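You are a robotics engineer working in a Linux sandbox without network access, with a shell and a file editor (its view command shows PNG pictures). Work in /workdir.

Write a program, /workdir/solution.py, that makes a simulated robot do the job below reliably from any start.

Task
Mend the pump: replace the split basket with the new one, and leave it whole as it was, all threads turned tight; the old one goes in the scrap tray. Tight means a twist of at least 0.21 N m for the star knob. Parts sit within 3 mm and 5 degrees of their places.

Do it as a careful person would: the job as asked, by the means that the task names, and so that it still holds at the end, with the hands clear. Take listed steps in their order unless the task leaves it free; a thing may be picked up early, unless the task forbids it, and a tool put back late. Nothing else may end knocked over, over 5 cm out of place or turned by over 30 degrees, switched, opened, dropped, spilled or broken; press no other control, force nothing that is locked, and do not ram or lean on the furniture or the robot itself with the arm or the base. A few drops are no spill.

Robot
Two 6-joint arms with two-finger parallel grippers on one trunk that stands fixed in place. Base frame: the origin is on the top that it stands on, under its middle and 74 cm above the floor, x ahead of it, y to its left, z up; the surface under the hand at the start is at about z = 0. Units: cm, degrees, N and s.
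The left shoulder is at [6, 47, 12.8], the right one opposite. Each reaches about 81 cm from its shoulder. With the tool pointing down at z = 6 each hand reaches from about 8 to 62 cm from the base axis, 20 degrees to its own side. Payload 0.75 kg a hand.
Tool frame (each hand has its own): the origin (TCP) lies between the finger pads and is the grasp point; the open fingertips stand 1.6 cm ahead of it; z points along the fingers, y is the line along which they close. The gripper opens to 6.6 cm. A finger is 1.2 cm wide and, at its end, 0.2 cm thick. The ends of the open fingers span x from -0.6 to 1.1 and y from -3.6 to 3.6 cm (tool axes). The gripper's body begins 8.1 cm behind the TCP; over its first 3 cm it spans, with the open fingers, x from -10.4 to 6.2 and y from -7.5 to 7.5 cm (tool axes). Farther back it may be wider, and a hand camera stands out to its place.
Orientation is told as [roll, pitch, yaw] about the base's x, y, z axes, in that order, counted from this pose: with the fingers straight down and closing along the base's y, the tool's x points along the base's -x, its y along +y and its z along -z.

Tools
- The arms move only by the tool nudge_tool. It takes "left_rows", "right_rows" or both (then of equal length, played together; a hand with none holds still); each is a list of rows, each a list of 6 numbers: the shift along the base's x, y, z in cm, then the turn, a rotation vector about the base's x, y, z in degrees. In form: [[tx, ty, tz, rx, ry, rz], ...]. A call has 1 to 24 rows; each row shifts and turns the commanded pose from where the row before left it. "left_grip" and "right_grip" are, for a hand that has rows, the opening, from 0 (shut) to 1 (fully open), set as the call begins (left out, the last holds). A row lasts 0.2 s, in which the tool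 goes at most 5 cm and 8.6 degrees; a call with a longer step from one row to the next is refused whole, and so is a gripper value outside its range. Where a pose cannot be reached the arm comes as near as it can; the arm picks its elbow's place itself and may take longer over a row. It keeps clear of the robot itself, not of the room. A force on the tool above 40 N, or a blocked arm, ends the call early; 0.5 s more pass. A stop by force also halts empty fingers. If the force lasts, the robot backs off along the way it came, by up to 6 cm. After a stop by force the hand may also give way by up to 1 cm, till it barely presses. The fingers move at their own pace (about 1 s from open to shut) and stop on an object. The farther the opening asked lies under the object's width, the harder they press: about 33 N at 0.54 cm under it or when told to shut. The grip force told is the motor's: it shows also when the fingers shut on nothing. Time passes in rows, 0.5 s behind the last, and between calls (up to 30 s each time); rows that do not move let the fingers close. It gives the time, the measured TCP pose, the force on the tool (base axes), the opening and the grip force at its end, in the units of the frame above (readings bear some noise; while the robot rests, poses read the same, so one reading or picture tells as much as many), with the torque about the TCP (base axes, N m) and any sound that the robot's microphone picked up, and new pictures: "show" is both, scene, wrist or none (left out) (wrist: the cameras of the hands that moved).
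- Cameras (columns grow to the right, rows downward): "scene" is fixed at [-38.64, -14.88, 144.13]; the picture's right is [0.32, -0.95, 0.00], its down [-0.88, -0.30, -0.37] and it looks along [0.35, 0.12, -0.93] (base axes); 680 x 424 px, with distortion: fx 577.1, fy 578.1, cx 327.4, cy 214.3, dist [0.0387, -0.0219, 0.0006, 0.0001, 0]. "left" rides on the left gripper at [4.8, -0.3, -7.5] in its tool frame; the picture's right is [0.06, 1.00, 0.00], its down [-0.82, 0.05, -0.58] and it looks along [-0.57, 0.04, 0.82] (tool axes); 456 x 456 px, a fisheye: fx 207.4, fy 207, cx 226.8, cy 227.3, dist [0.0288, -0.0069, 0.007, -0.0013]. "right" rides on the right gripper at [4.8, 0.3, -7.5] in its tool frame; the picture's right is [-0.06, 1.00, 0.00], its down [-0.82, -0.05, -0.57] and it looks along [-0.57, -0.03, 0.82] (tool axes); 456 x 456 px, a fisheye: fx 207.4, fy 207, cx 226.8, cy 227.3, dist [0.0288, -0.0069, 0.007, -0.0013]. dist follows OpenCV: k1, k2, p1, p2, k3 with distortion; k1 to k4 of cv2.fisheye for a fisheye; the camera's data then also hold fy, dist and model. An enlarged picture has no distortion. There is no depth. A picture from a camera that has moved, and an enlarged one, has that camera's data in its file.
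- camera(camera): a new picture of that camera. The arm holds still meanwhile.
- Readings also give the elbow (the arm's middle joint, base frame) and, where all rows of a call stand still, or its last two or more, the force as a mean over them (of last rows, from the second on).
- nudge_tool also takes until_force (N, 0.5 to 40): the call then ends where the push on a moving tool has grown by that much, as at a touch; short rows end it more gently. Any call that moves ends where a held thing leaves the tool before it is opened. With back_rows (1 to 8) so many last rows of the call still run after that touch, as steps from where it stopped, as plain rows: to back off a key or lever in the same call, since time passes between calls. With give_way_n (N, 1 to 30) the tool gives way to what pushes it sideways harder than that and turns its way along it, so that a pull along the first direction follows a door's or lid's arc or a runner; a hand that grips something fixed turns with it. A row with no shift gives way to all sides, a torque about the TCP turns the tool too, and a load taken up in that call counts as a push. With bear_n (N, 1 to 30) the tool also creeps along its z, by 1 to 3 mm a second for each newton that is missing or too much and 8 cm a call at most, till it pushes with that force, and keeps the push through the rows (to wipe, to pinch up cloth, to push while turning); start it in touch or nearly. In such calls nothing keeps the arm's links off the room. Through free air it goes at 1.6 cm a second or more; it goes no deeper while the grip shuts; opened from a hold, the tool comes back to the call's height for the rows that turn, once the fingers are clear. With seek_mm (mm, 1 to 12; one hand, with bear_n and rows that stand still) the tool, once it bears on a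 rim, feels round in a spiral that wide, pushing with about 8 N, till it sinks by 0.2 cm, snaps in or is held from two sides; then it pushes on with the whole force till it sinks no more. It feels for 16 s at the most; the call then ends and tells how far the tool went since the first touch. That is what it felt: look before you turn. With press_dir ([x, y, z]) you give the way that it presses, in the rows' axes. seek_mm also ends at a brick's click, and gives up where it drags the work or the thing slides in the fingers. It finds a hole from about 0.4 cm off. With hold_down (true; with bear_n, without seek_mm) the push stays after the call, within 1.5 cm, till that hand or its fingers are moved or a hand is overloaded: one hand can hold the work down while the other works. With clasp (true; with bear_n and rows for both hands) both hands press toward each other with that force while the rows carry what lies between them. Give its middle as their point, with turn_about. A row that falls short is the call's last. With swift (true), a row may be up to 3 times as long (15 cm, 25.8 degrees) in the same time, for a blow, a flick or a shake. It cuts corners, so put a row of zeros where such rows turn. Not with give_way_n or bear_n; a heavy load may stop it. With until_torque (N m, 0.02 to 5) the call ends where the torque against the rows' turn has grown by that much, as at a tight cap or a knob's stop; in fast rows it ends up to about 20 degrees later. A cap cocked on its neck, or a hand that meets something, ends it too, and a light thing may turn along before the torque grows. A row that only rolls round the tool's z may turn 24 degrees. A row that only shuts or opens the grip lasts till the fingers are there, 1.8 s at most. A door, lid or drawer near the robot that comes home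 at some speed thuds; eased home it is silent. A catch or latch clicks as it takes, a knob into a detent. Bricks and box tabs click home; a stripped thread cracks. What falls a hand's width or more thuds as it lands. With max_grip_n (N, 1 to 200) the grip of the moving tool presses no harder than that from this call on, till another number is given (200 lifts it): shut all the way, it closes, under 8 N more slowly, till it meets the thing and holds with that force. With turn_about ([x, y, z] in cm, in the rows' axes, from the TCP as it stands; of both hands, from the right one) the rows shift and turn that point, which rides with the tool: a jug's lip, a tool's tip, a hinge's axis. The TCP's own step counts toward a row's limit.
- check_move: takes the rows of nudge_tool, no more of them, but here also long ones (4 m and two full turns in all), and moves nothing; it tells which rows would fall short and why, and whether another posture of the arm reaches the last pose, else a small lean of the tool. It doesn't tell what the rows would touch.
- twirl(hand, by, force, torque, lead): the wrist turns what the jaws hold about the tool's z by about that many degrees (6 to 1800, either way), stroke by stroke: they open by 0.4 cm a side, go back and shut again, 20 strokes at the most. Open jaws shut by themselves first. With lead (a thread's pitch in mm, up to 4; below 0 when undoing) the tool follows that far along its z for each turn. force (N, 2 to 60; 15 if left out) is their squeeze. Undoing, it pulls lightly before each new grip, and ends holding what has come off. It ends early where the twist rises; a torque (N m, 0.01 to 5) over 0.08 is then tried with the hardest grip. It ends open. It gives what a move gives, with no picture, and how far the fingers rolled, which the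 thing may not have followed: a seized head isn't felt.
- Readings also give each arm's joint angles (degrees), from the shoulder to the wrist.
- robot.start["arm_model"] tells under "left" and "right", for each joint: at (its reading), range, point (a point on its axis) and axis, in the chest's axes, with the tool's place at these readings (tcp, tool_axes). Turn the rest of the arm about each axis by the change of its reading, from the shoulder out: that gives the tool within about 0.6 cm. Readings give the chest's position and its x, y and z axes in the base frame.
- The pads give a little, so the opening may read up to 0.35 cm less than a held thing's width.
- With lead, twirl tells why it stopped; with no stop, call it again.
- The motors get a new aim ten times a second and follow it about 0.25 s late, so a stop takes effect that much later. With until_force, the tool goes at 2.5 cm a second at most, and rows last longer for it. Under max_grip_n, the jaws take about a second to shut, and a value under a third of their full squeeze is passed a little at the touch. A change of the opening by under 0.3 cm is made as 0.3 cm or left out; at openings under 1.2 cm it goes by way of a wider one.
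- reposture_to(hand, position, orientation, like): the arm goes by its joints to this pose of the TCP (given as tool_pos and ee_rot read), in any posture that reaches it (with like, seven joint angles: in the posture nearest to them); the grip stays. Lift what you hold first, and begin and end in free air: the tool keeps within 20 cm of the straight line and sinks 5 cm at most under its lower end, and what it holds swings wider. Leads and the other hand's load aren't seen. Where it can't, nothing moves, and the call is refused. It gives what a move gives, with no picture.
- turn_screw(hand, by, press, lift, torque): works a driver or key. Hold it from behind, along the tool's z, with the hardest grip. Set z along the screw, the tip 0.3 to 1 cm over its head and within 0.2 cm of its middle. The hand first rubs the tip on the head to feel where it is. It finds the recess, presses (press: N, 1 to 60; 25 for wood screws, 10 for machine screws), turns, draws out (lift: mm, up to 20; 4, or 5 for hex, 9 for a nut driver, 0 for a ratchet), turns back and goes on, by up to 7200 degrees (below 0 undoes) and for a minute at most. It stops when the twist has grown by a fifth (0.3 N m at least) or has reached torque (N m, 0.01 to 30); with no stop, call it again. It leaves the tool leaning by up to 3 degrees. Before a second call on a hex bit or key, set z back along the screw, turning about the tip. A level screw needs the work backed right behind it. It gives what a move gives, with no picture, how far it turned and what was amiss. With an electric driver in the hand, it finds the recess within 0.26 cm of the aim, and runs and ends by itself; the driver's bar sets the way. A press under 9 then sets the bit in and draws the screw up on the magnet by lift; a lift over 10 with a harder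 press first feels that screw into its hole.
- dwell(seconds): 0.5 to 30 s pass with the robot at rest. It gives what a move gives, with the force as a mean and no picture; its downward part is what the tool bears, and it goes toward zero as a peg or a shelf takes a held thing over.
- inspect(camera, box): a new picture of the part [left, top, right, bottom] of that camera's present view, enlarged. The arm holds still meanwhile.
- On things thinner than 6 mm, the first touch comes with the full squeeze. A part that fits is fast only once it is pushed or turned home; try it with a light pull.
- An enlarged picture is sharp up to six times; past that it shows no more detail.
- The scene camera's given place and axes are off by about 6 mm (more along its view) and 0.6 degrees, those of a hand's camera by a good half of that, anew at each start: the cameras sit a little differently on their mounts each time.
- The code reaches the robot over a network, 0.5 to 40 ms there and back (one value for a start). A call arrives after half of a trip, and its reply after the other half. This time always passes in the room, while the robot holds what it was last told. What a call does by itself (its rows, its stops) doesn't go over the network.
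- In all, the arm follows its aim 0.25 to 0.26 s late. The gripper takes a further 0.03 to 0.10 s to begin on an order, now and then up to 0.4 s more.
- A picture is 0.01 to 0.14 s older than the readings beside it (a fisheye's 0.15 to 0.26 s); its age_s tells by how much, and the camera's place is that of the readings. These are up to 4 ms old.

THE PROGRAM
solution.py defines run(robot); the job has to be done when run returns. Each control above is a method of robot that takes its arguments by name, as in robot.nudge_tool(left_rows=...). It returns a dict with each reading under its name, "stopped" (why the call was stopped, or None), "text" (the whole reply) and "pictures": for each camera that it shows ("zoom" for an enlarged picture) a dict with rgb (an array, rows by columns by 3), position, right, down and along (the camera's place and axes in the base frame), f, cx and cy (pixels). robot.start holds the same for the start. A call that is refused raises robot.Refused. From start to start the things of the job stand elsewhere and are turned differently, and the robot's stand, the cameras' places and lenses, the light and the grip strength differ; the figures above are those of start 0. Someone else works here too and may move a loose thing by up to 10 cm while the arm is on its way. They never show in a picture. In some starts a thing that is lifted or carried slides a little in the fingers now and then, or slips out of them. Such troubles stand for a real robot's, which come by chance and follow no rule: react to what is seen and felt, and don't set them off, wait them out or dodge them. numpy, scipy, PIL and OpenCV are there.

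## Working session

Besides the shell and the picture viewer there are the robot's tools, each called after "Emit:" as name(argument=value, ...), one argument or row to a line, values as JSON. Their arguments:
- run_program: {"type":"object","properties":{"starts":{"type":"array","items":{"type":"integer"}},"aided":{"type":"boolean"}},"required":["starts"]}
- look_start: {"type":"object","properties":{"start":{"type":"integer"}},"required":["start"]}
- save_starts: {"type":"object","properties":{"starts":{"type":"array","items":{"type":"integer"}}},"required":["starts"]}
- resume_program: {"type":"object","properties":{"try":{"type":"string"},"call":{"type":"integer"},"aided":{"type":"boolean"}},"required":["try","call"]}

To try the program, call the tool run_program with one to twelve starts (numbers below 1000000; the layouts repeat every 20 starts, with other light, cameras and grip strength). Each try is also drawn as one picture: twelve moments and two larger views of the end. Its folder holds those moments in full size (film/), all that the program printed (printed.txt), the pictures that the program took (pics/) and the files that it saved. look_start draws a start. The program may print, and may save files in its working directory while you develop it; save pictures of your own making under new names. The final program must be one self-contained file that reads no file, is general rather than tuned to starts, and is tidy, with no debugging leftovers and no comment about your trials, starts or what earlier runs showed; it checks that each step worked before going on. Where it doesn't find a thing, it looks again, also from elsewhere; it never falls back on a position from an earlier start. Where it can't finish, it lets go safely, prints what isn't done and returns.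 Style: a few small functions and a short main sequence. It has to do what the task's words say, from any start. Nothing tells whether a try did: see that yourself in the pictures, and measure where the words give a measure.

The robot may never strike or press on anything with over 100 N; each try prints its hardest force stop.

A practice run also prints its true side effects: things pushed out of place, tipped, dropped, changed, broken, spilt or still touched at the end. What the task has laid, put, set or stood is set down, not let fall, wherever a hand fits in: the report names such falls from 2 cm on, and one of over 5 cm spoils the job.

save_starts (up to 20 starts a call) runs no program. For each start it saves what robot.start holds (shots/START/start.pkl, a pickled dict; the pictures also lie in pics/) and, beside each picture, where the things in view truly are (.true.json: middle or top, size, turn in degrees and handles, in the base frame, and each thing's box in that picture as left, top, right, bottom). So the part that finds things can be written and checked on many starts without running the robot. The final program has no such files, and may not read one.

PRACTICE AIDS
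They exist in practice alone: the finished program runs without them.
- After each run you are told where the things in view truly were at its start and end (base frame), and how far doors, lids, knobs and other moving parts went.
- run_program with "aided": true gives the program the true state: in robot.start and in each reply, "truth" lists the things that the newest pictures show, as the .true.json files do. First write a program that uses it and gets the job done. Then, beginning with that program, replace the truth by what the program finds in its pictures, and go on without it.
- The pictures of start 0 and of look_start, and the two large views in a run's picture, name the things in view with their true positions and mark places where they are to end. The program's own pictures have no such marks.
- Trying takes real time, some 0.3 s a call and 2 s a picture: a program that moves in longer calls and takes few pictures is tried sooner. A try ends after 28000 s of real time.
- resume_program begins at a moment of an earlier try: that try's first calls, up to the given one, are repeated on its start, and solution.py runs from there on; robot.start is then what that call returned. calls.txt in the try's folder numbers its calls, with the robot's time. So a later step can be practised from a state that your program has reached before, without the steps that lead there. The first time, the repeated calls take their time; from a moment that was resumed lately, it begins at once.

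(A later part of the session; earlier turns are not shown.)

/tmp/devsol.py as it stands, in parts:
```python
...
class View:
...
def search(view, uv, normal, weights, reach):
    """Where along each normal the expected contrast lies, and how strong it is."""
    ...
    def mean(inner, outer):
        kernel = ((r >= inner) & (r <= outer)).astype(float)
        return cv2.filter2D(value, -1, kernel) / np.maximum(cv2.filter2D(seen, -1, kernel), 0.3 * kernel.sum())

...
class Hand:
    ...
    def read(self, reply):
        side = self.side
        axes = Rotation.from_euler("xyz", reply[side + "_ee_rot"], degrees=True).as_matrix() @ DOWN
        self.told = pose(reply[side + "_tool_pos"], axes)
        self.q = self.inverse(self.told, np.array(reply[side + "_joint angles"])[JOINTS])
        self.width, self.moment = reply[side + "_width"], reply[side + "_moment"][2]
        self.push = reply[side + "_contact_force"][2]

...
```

```bash
cd /workdir && cmp solution.py dev/final_047.py && echo same; ls runs/047_start196; for d in runs/047_start*; do echo "$d: $(tr '\n' '|' < $d/printed.txt)"; done; tail -12 runs/047_start196/calls.txt | cut -c1-300
```

```text
same
calls.txt
film
film.png
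pics
printed.txt
solution.py
runs/047_start188: The pump is mended.|
runs/047_start189: The pump is mended.|
runs/047_start190: Trouble: the fingers did not close on the left star knob.|The pump is mended.|
runs/047_start191: The pump is mended.|
runs/047_start192: Trouble: the lid slipped out of the fingers.|The pump is mended.|
runs/047_start193: Trouble: the new basket does not go into its seat.|Trouble: the right star knob does not go into its seat.|The pump is mended.|
runs/047_start194: Trouble: the fingers did not close on the new basket.|The pump is mended.|
runs/047_start195: The pump is mended.|
runs/047_start196: Trouble: the fingers did not close on the left star knob.|The pump is mended.|
runs/047_start197: The pump is mended.|
runs/047_start198: The pump is mended.|
runs/047_start199: The pump is mended.|
722 991.0 s nudge_tool
723 991.8 s nudge_tool
724 992.5 s nudge_tool
725 993.3 s nudge_tool
726 994.2 s nudge_tool
727 995.1 s nudge_tool
728 995.9 s nudge_tool
729 997.9 s nudge_tool
730 998.9 s nudge_tool
731 999.6 s nudge_tool
732 1003.5 s nudge_tool
733 1004.3 s nudge_tool
```

View /workdir/runs/047_start196/film.png

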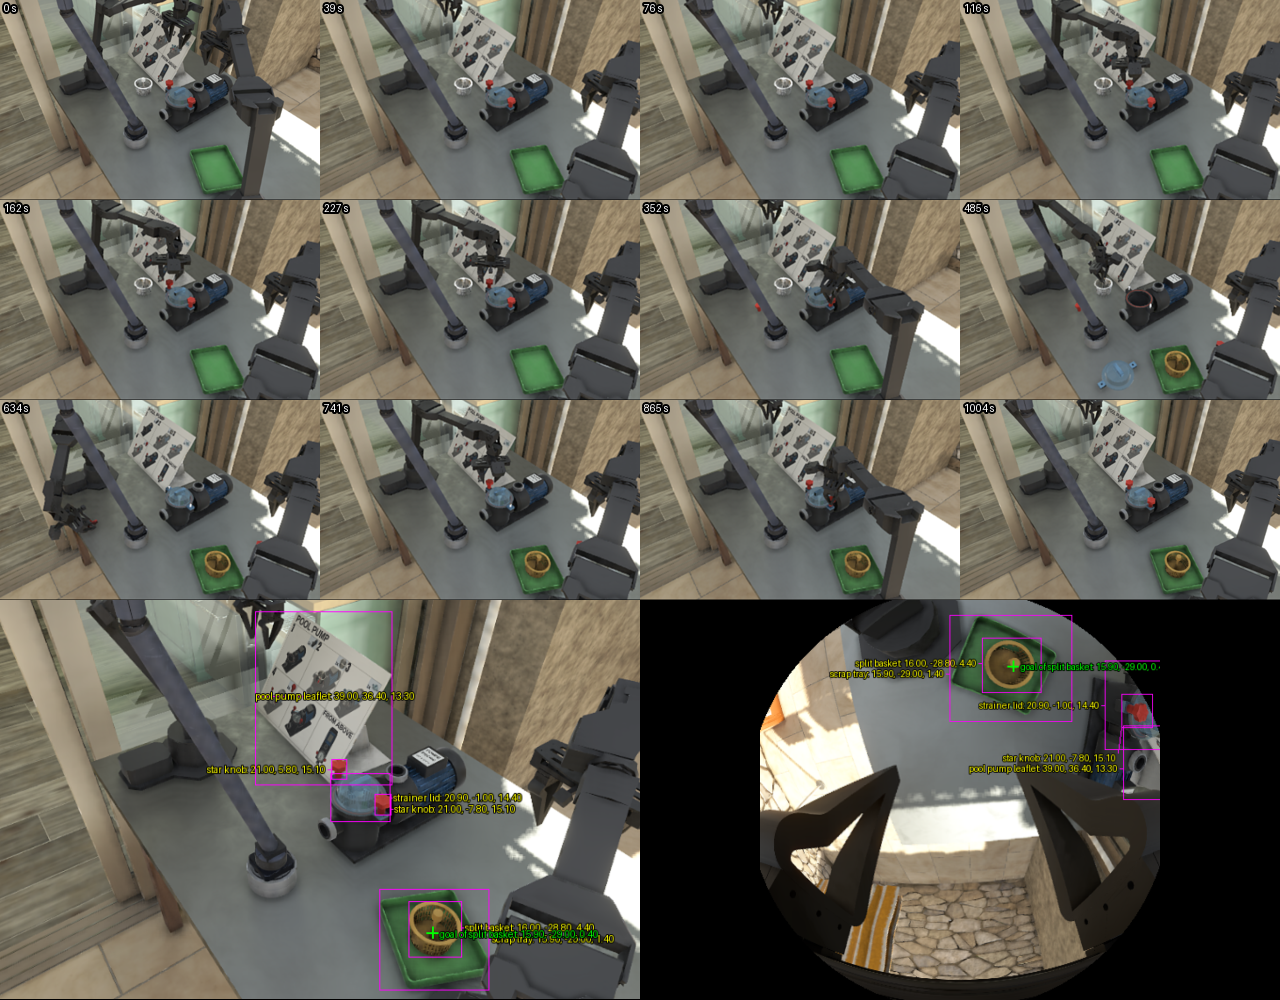

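```bash
cd /workdir && ls runs/047_start192/pics | head -8; for d in runs/047_start*; do echo $d $(ls $d/pics/*.png | wc -l); done; cat runs/047_start192/pics/$(ls runs/047_start192/pics | grep json | tail -1) | head -c 700; cat > /tmp/sheet.py <<'EOF'
import sys,glob,os,cv2,numpy as np
def sheet(files,out,cols,size):
    ims=[]
    for f in files:
        im=cv2.resize(cv2.imread(f),(size,size),interpolation=cv2.INTER_AREA)
        cv2.putText(im,f.split('/')[1][9:]+' '+os.path.basename(f)[:-4],(3,14),0,0.45,(0,255,255),1)
        ims.append(im)
    while len(ims)%cols: ims.append(np.zeros_like(ims[0]))
    cv2.imwrite(out,np.vstack([np.hstack(ims[i:i+cols]) for i in range(0,len(ims),cols)]))
if __name__=='__main__':
    s,a,b=sys.argv[1],int(sys.argv[2]),int(sys.argv[3])
    F=[f for f in sorted(glob.glob(f'runs/047_start{s}/pics/*.png')) if 'scene' not in f]
    sheet(F[a:b],sys.argv[4],6,260)
EOF
python3 /tmp/sheet.py 192 18 54 pics/s192.png
```

```text
000_left.json
000_left.png
000_right.json
000_right.png
000_scene.json
000_scene.png
008_left.json
008_left.png
runs/047_start188 62
runs/047_start189 62
runs/047_start190 72
runs/047_start191 62
runs/047_start192 64
runs/047_start193 67
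runs/047_start194 64
runs/047_start195 65
runs/047_start196 72
runs/047_start197 65
runs/047_start198 62
runs/047_start199 65
{"position": [23.61, -1.13, 29.67], "right": [-0.7959, 0.6051, 0.021], "down": [0.4983, 0.635, 0.5903], "along": [0.3439, 0.4802, -0.8069], "f": 207.4, "cx": 226.8, "cy": 227.3, "fy": 207.0, "dist": [0.0288, -0.0069, 0.007, -0.0013], "model": "fisheye", "age_s": 0.249}
```

View /workdir/pics/s192.png

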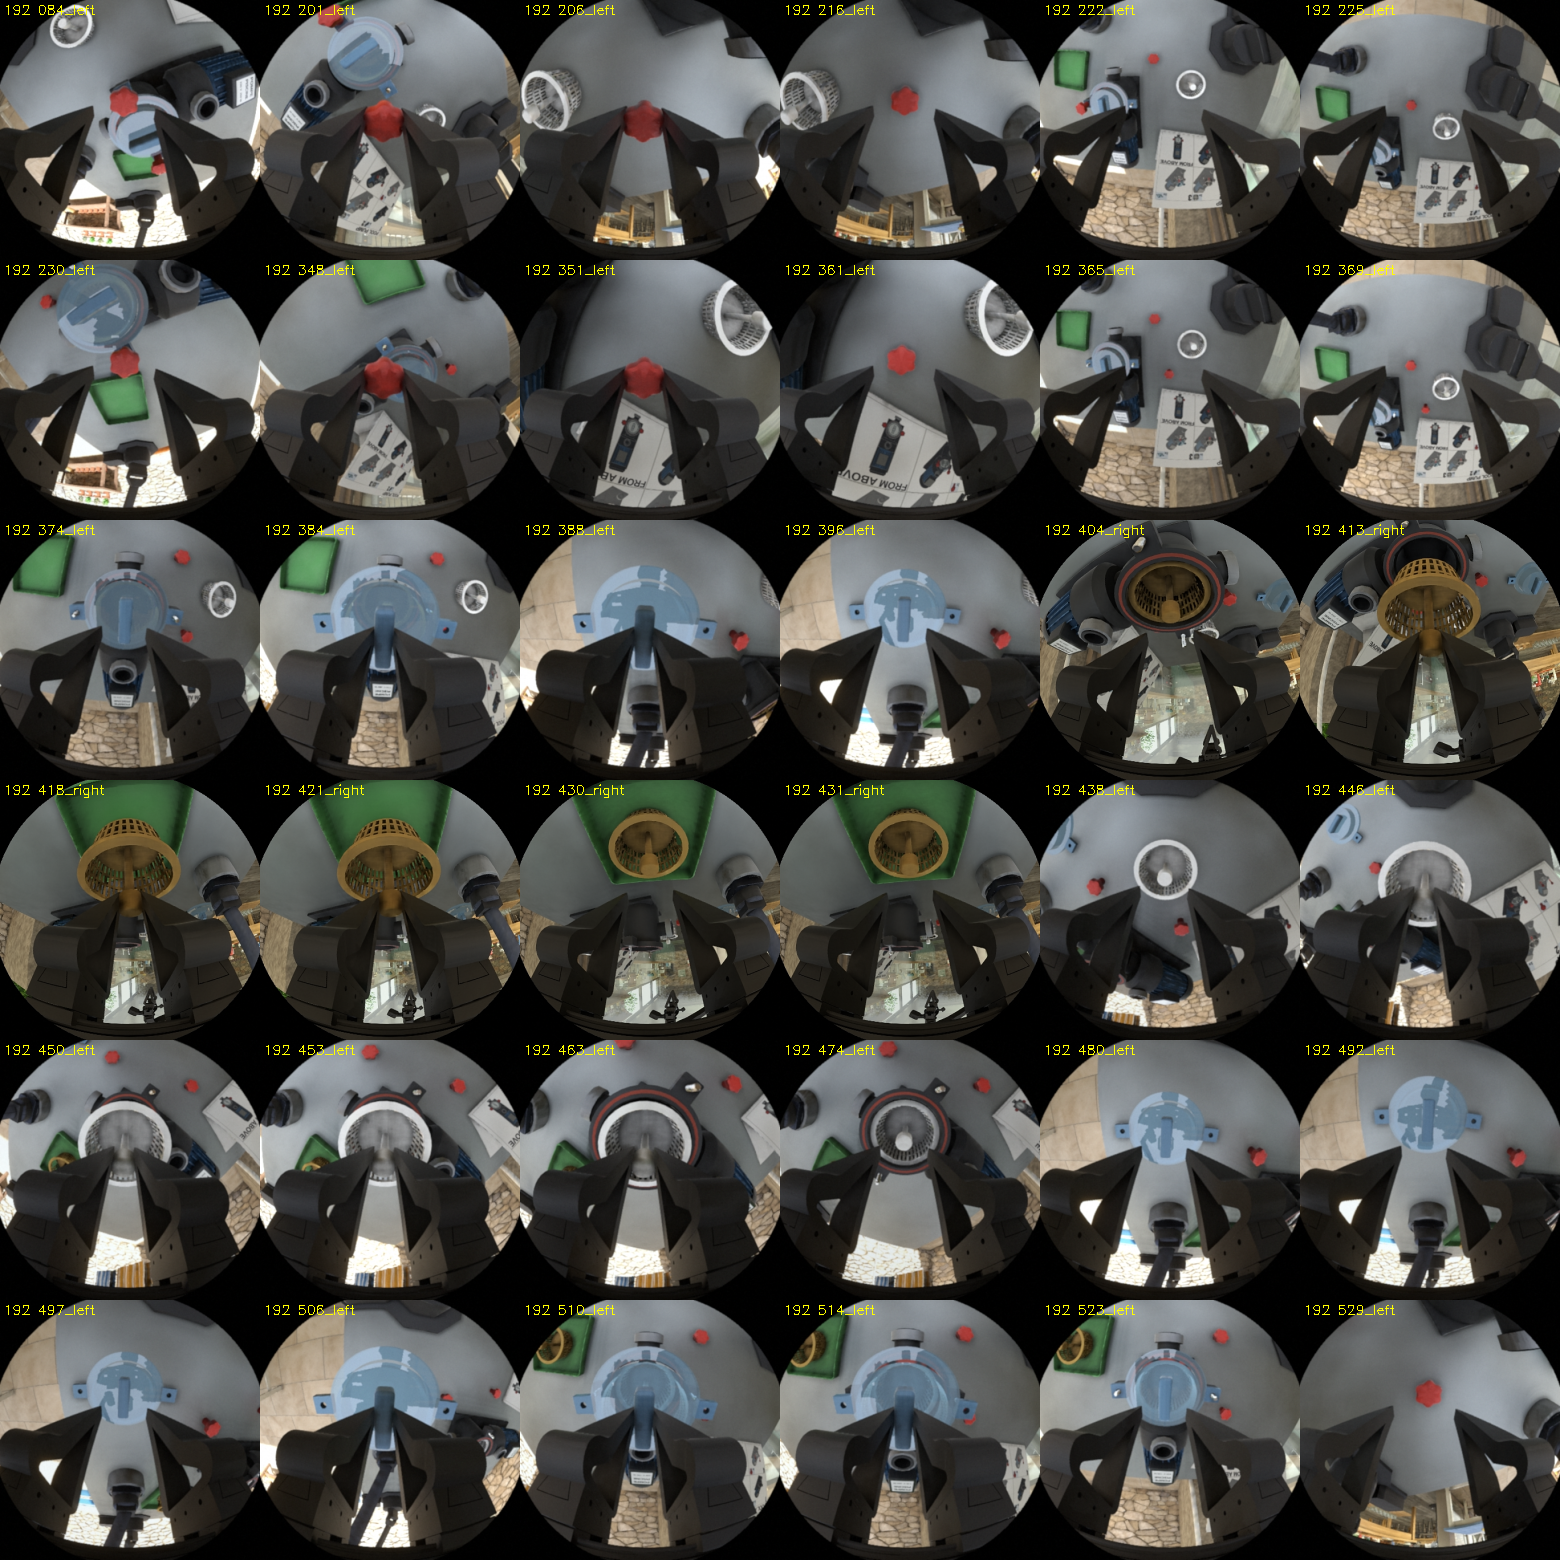

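```bash
cd /workdir && cat > /tmp/seat.py <<'EOF'
import glob,json,cv2,numpy as np,sys
sys.path.insert(0,'/tmp'); from sheet import sheet
pot={188:(21,-6),189:(26,9),190:(26,4),191:(21,-1),192:(26,9),193:(16,4),194:(21,4),195:(16,4),196:(21,-1),197:(16,4),198:(21,-1),199:(16,4)}
out=[]
for s,p in pot.items():
    F=[f for f in sorted(glob.glob(f'runs/047_start{s}/pics/*.png')) if 'scene' not in f]
    J=[json.load(open(f[:-3]+'json')) for f in F]
    near=[np.hypot(j['position'][0]-p[0],j['position'][1]-p[1])<8 for j in J]
    def blue(f):
        im=cv2.imread(f)[120:240,170:290].astype(float); return (im[...,0]-im[...,2]).mean()
    def tan(f):
        im=cv2.imread(f)[120:240,170:290].astype(float); return (np.minimum(im[...,2],im[...,1])-im[...,0]).mean()
    # last picture over the pot in the first run of such pictures after the old basket was scrapped
    k=max(i for i,f in enumerate(F) if tan(f)>12 and i<55)
    while not (near[k] and near[k+1] and near[k+2] and near[k+3]): k+=1
    while near[k+1] and J[k+1]['position'][2]>24: k+=1
    out.append(F[k])
sheet(out,'pics/seats.png',4,380)
rows=[]
for s,a,b in((190,44,62),(196,46,64),(194,38,44)):
    F=[f for f in sorted(glob.glob(f'runs/047_start{s}/pics/*.png')) if 'scene' not in f]; rows+=F[a:b]
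sheet(rows,'pics/missed.png',6,250)
EOF
python3 /tmp/seat.py
```

```text
(no output)
```

View /workdir/pics/seats.png

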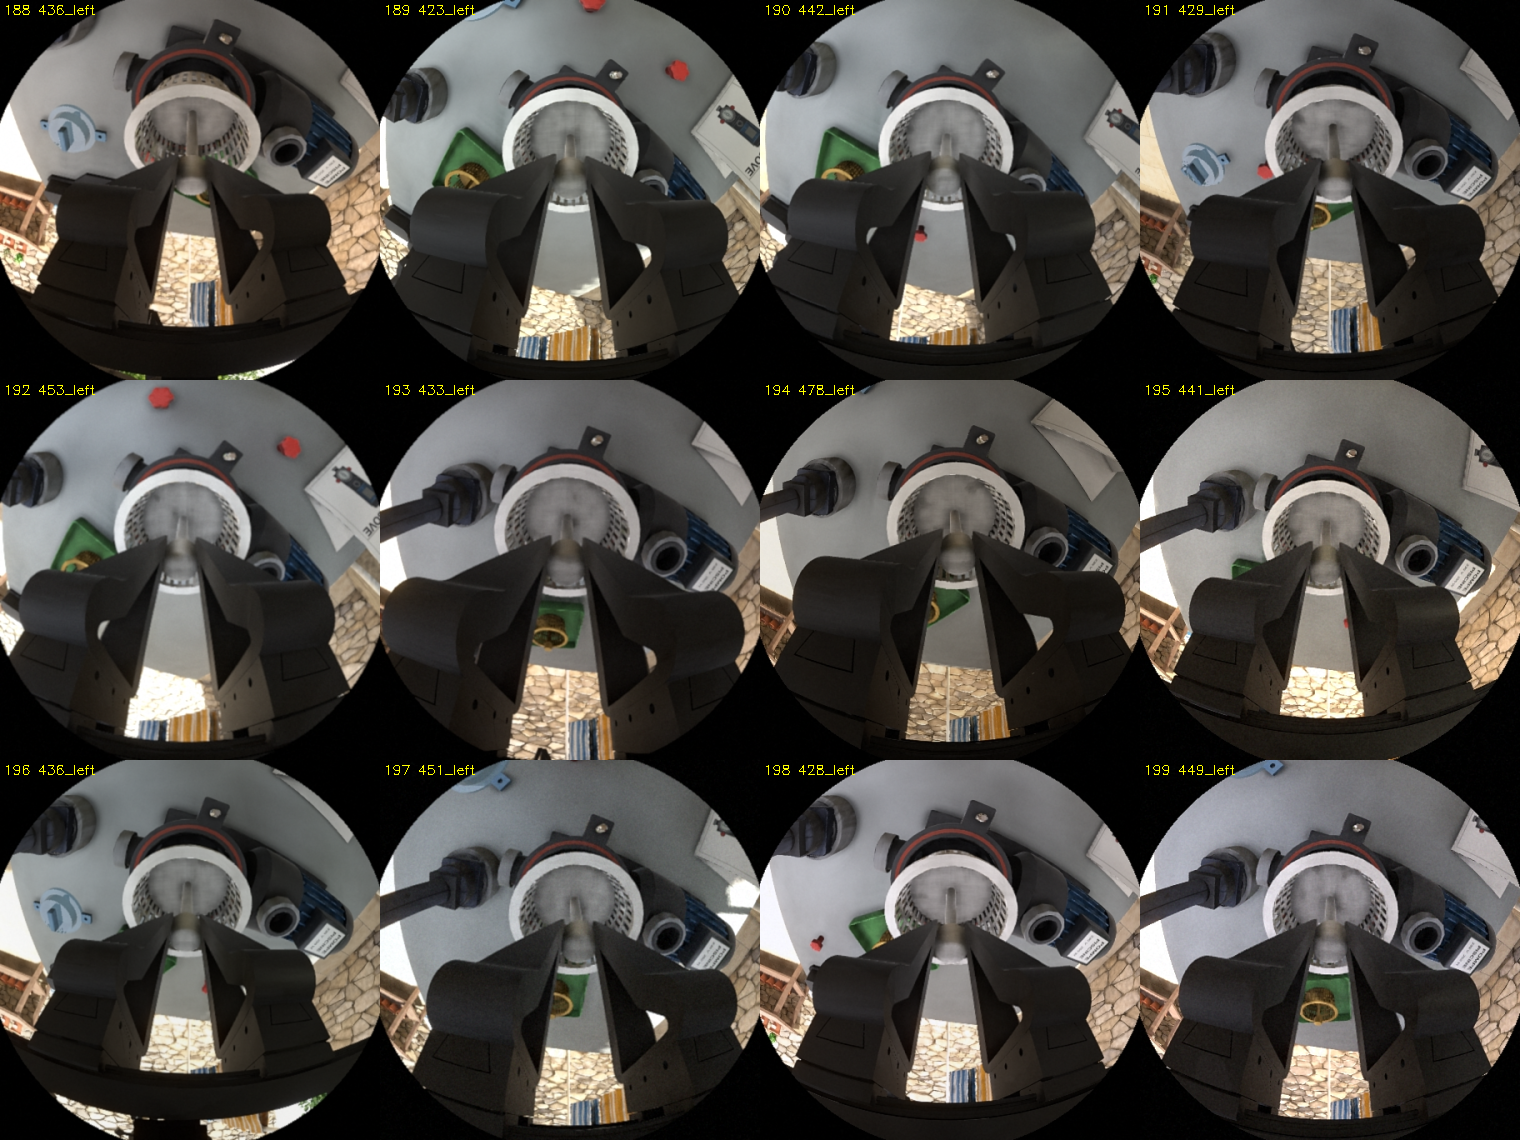

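View /workdir/pics/missed.png

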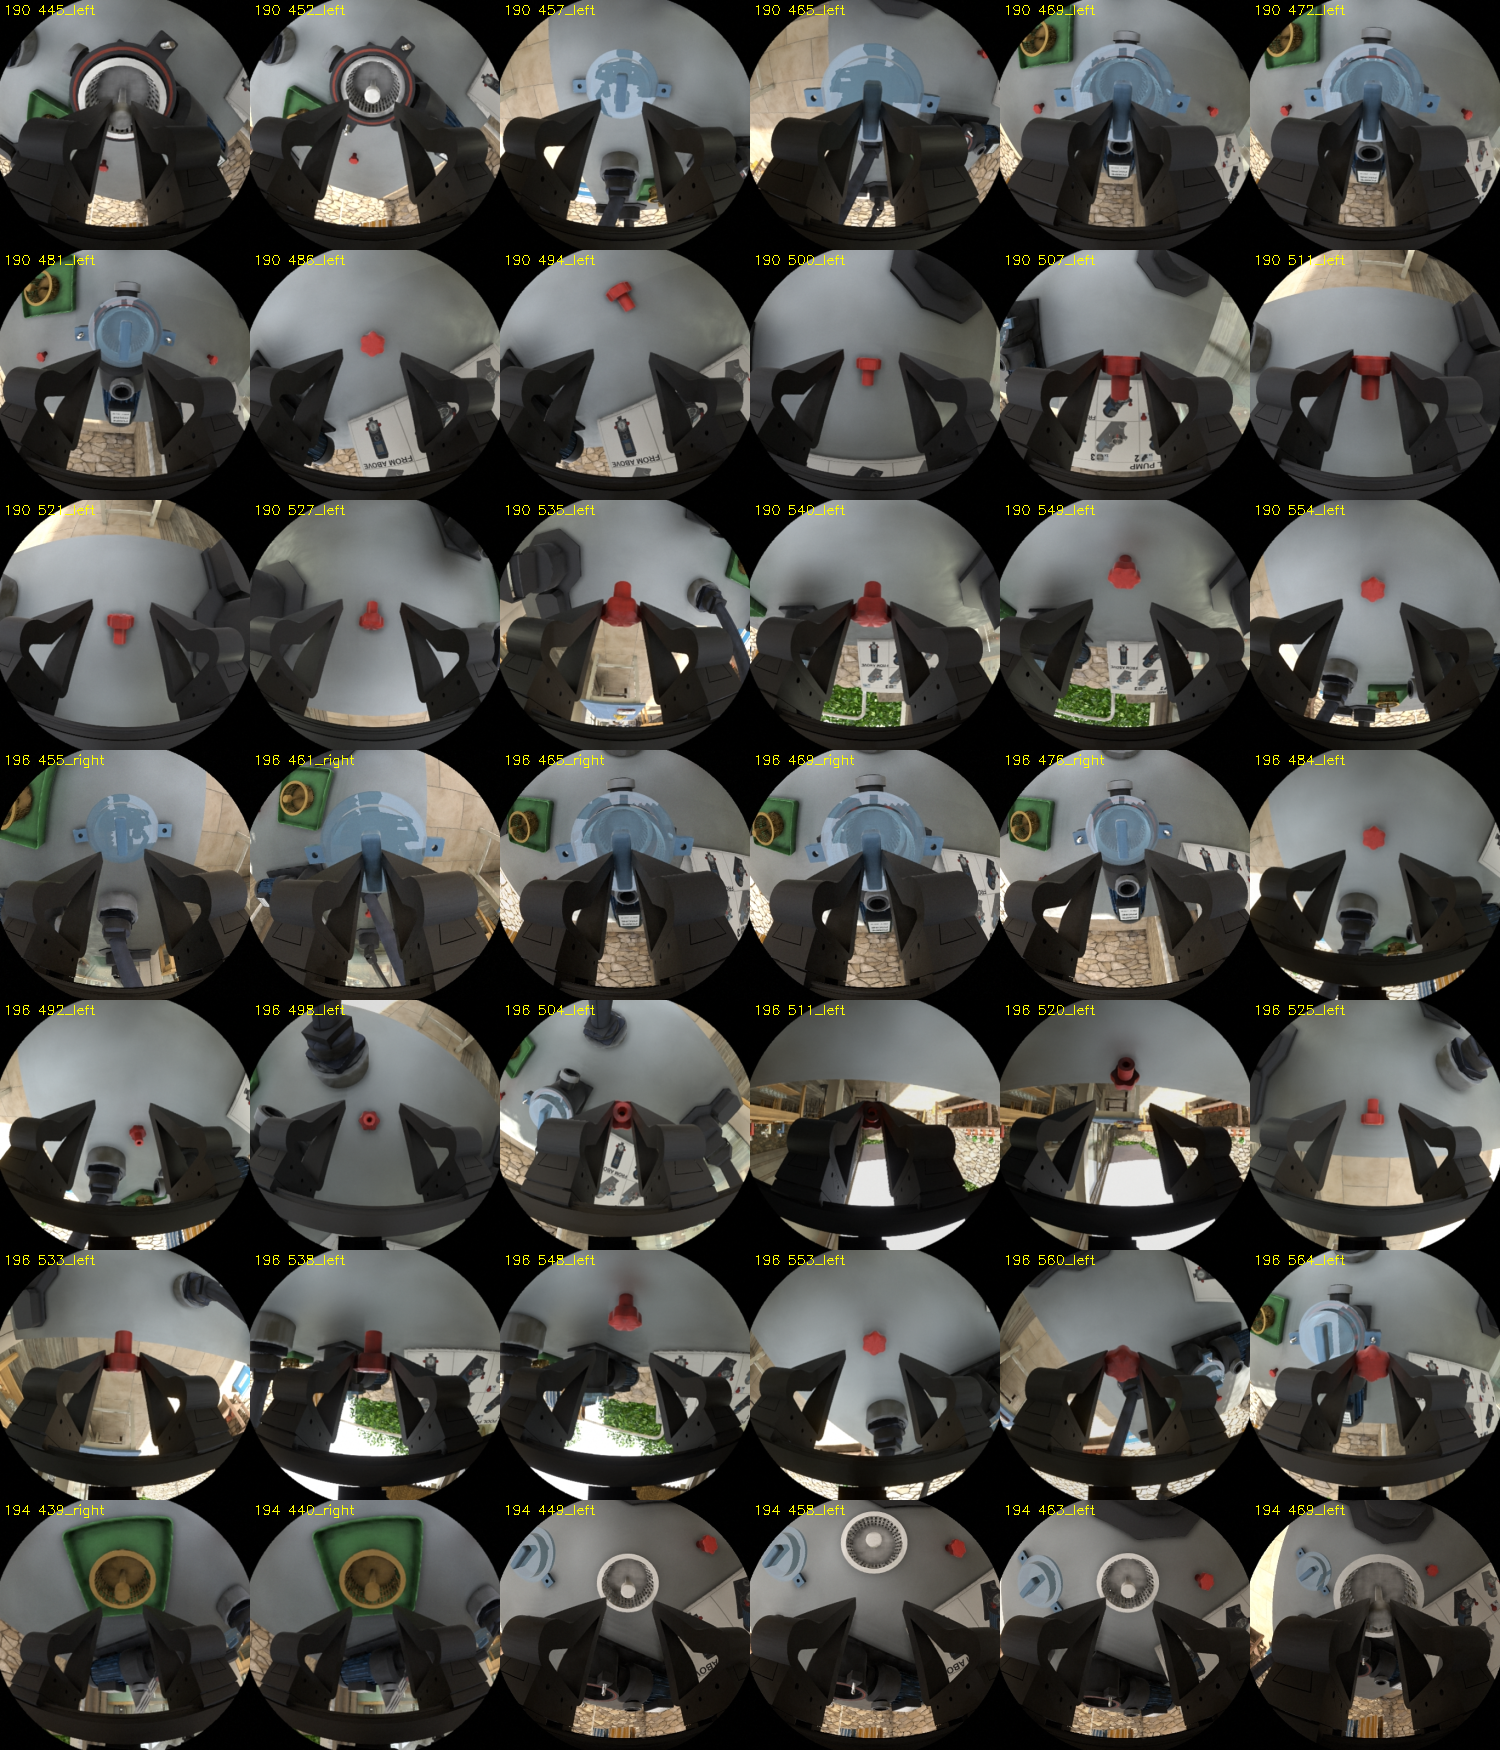

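```bash
cd /workdir && sed -i "s/while near\[k+1\] and J\[k+1\]\['position'\]\[2\]>24: k+=1/while near[k+1]: k+=1/" /tmp/seat.py && python3 /tmp/seat.py && grep -h "roll ->.*by -4 " runs/046_start*/log.txt | wc -l && python3 - <<'EOF'
import glob,re,numpy as np
res=[]
for f in sorted(glob.glob('/workdir/runs/046_start*/log.txt')):
    L=open(f).read().split('\n'); idle=[];last=None
    for i,l in enumerate(L):
        if 'screw_on' in l: idle=[]
        m=re.search(r'by (-\d+) q6 \S+ M (\S+)',l)
        if m and m[1]=='-180' and 'stopped' not in L[i-1]: idle.append(float(m[2]))
        if m and m[1]=='-4': last=float(m[2])
        if 'check_seat' in l and 'knob' in l and last is not None: res.append((last,np.median(idle))); last=None
r=np.array(res); print(len(r),'final',r[:,0].min(),r[:,0].max(),'net',(r[:,0]-r[:,1]).min().round(2),(r[:,0]-r[:,1]).max().round(2))
EOF
```

```text
40
24 final 0.41 0.51 net 0.3 0.39
```

View /workdir/pics/seats.png

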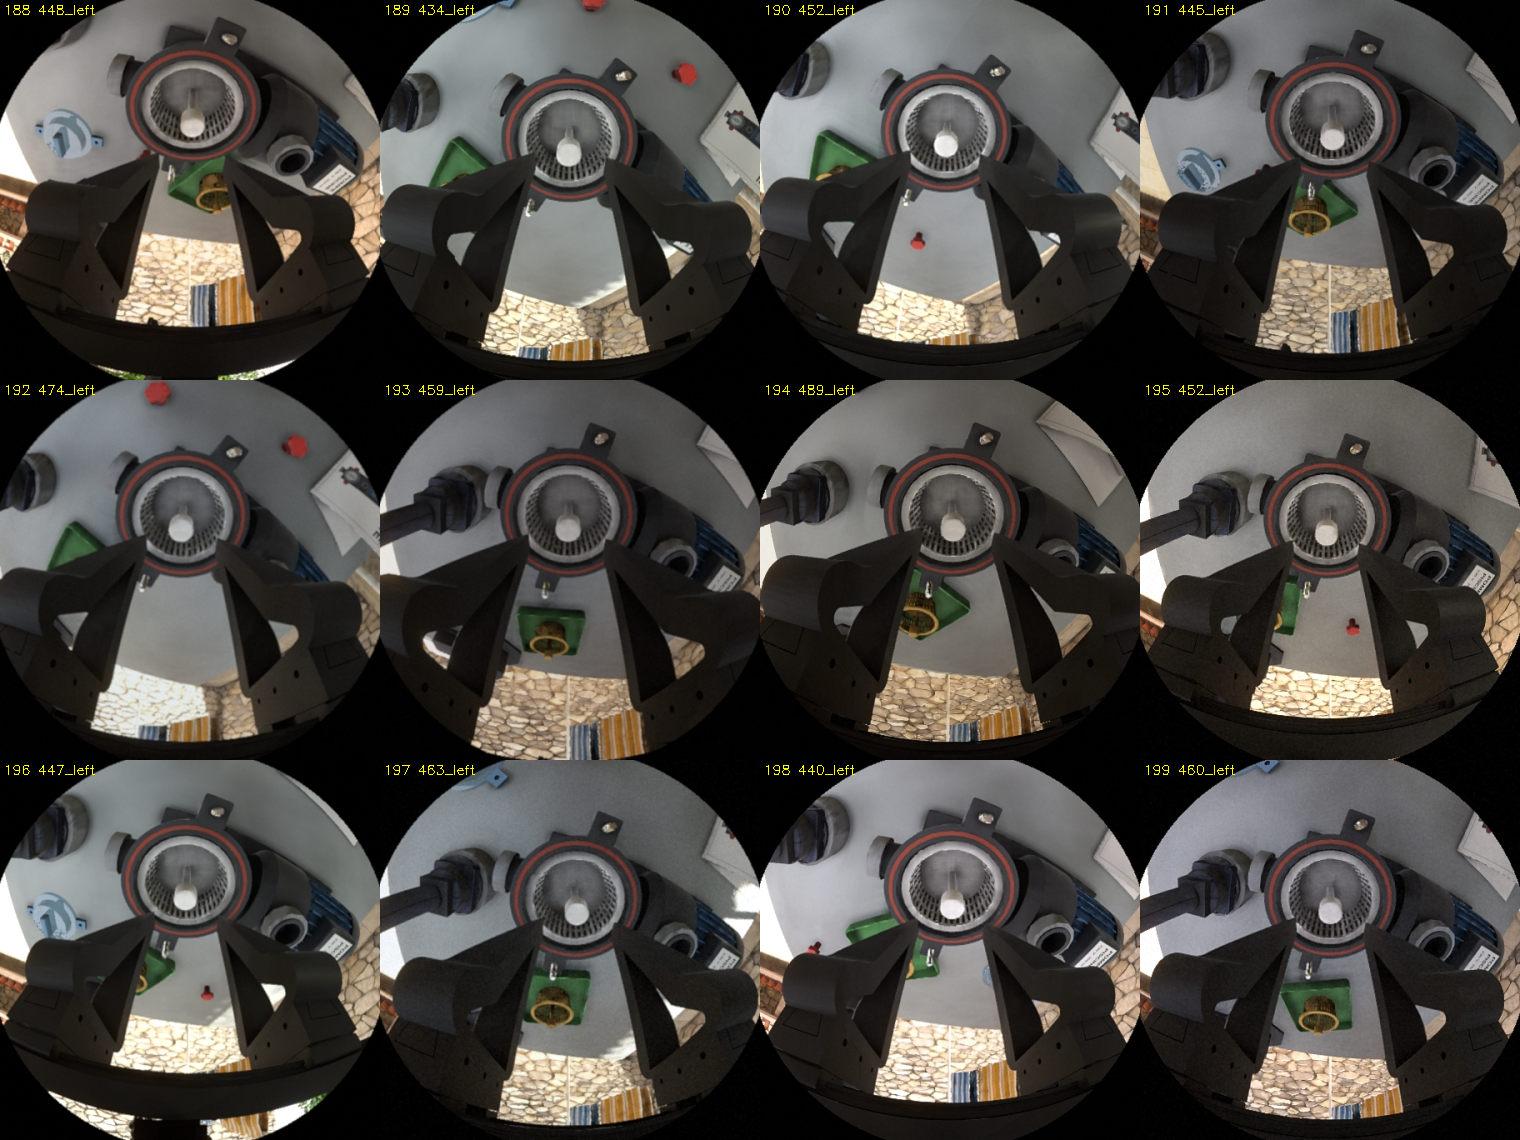

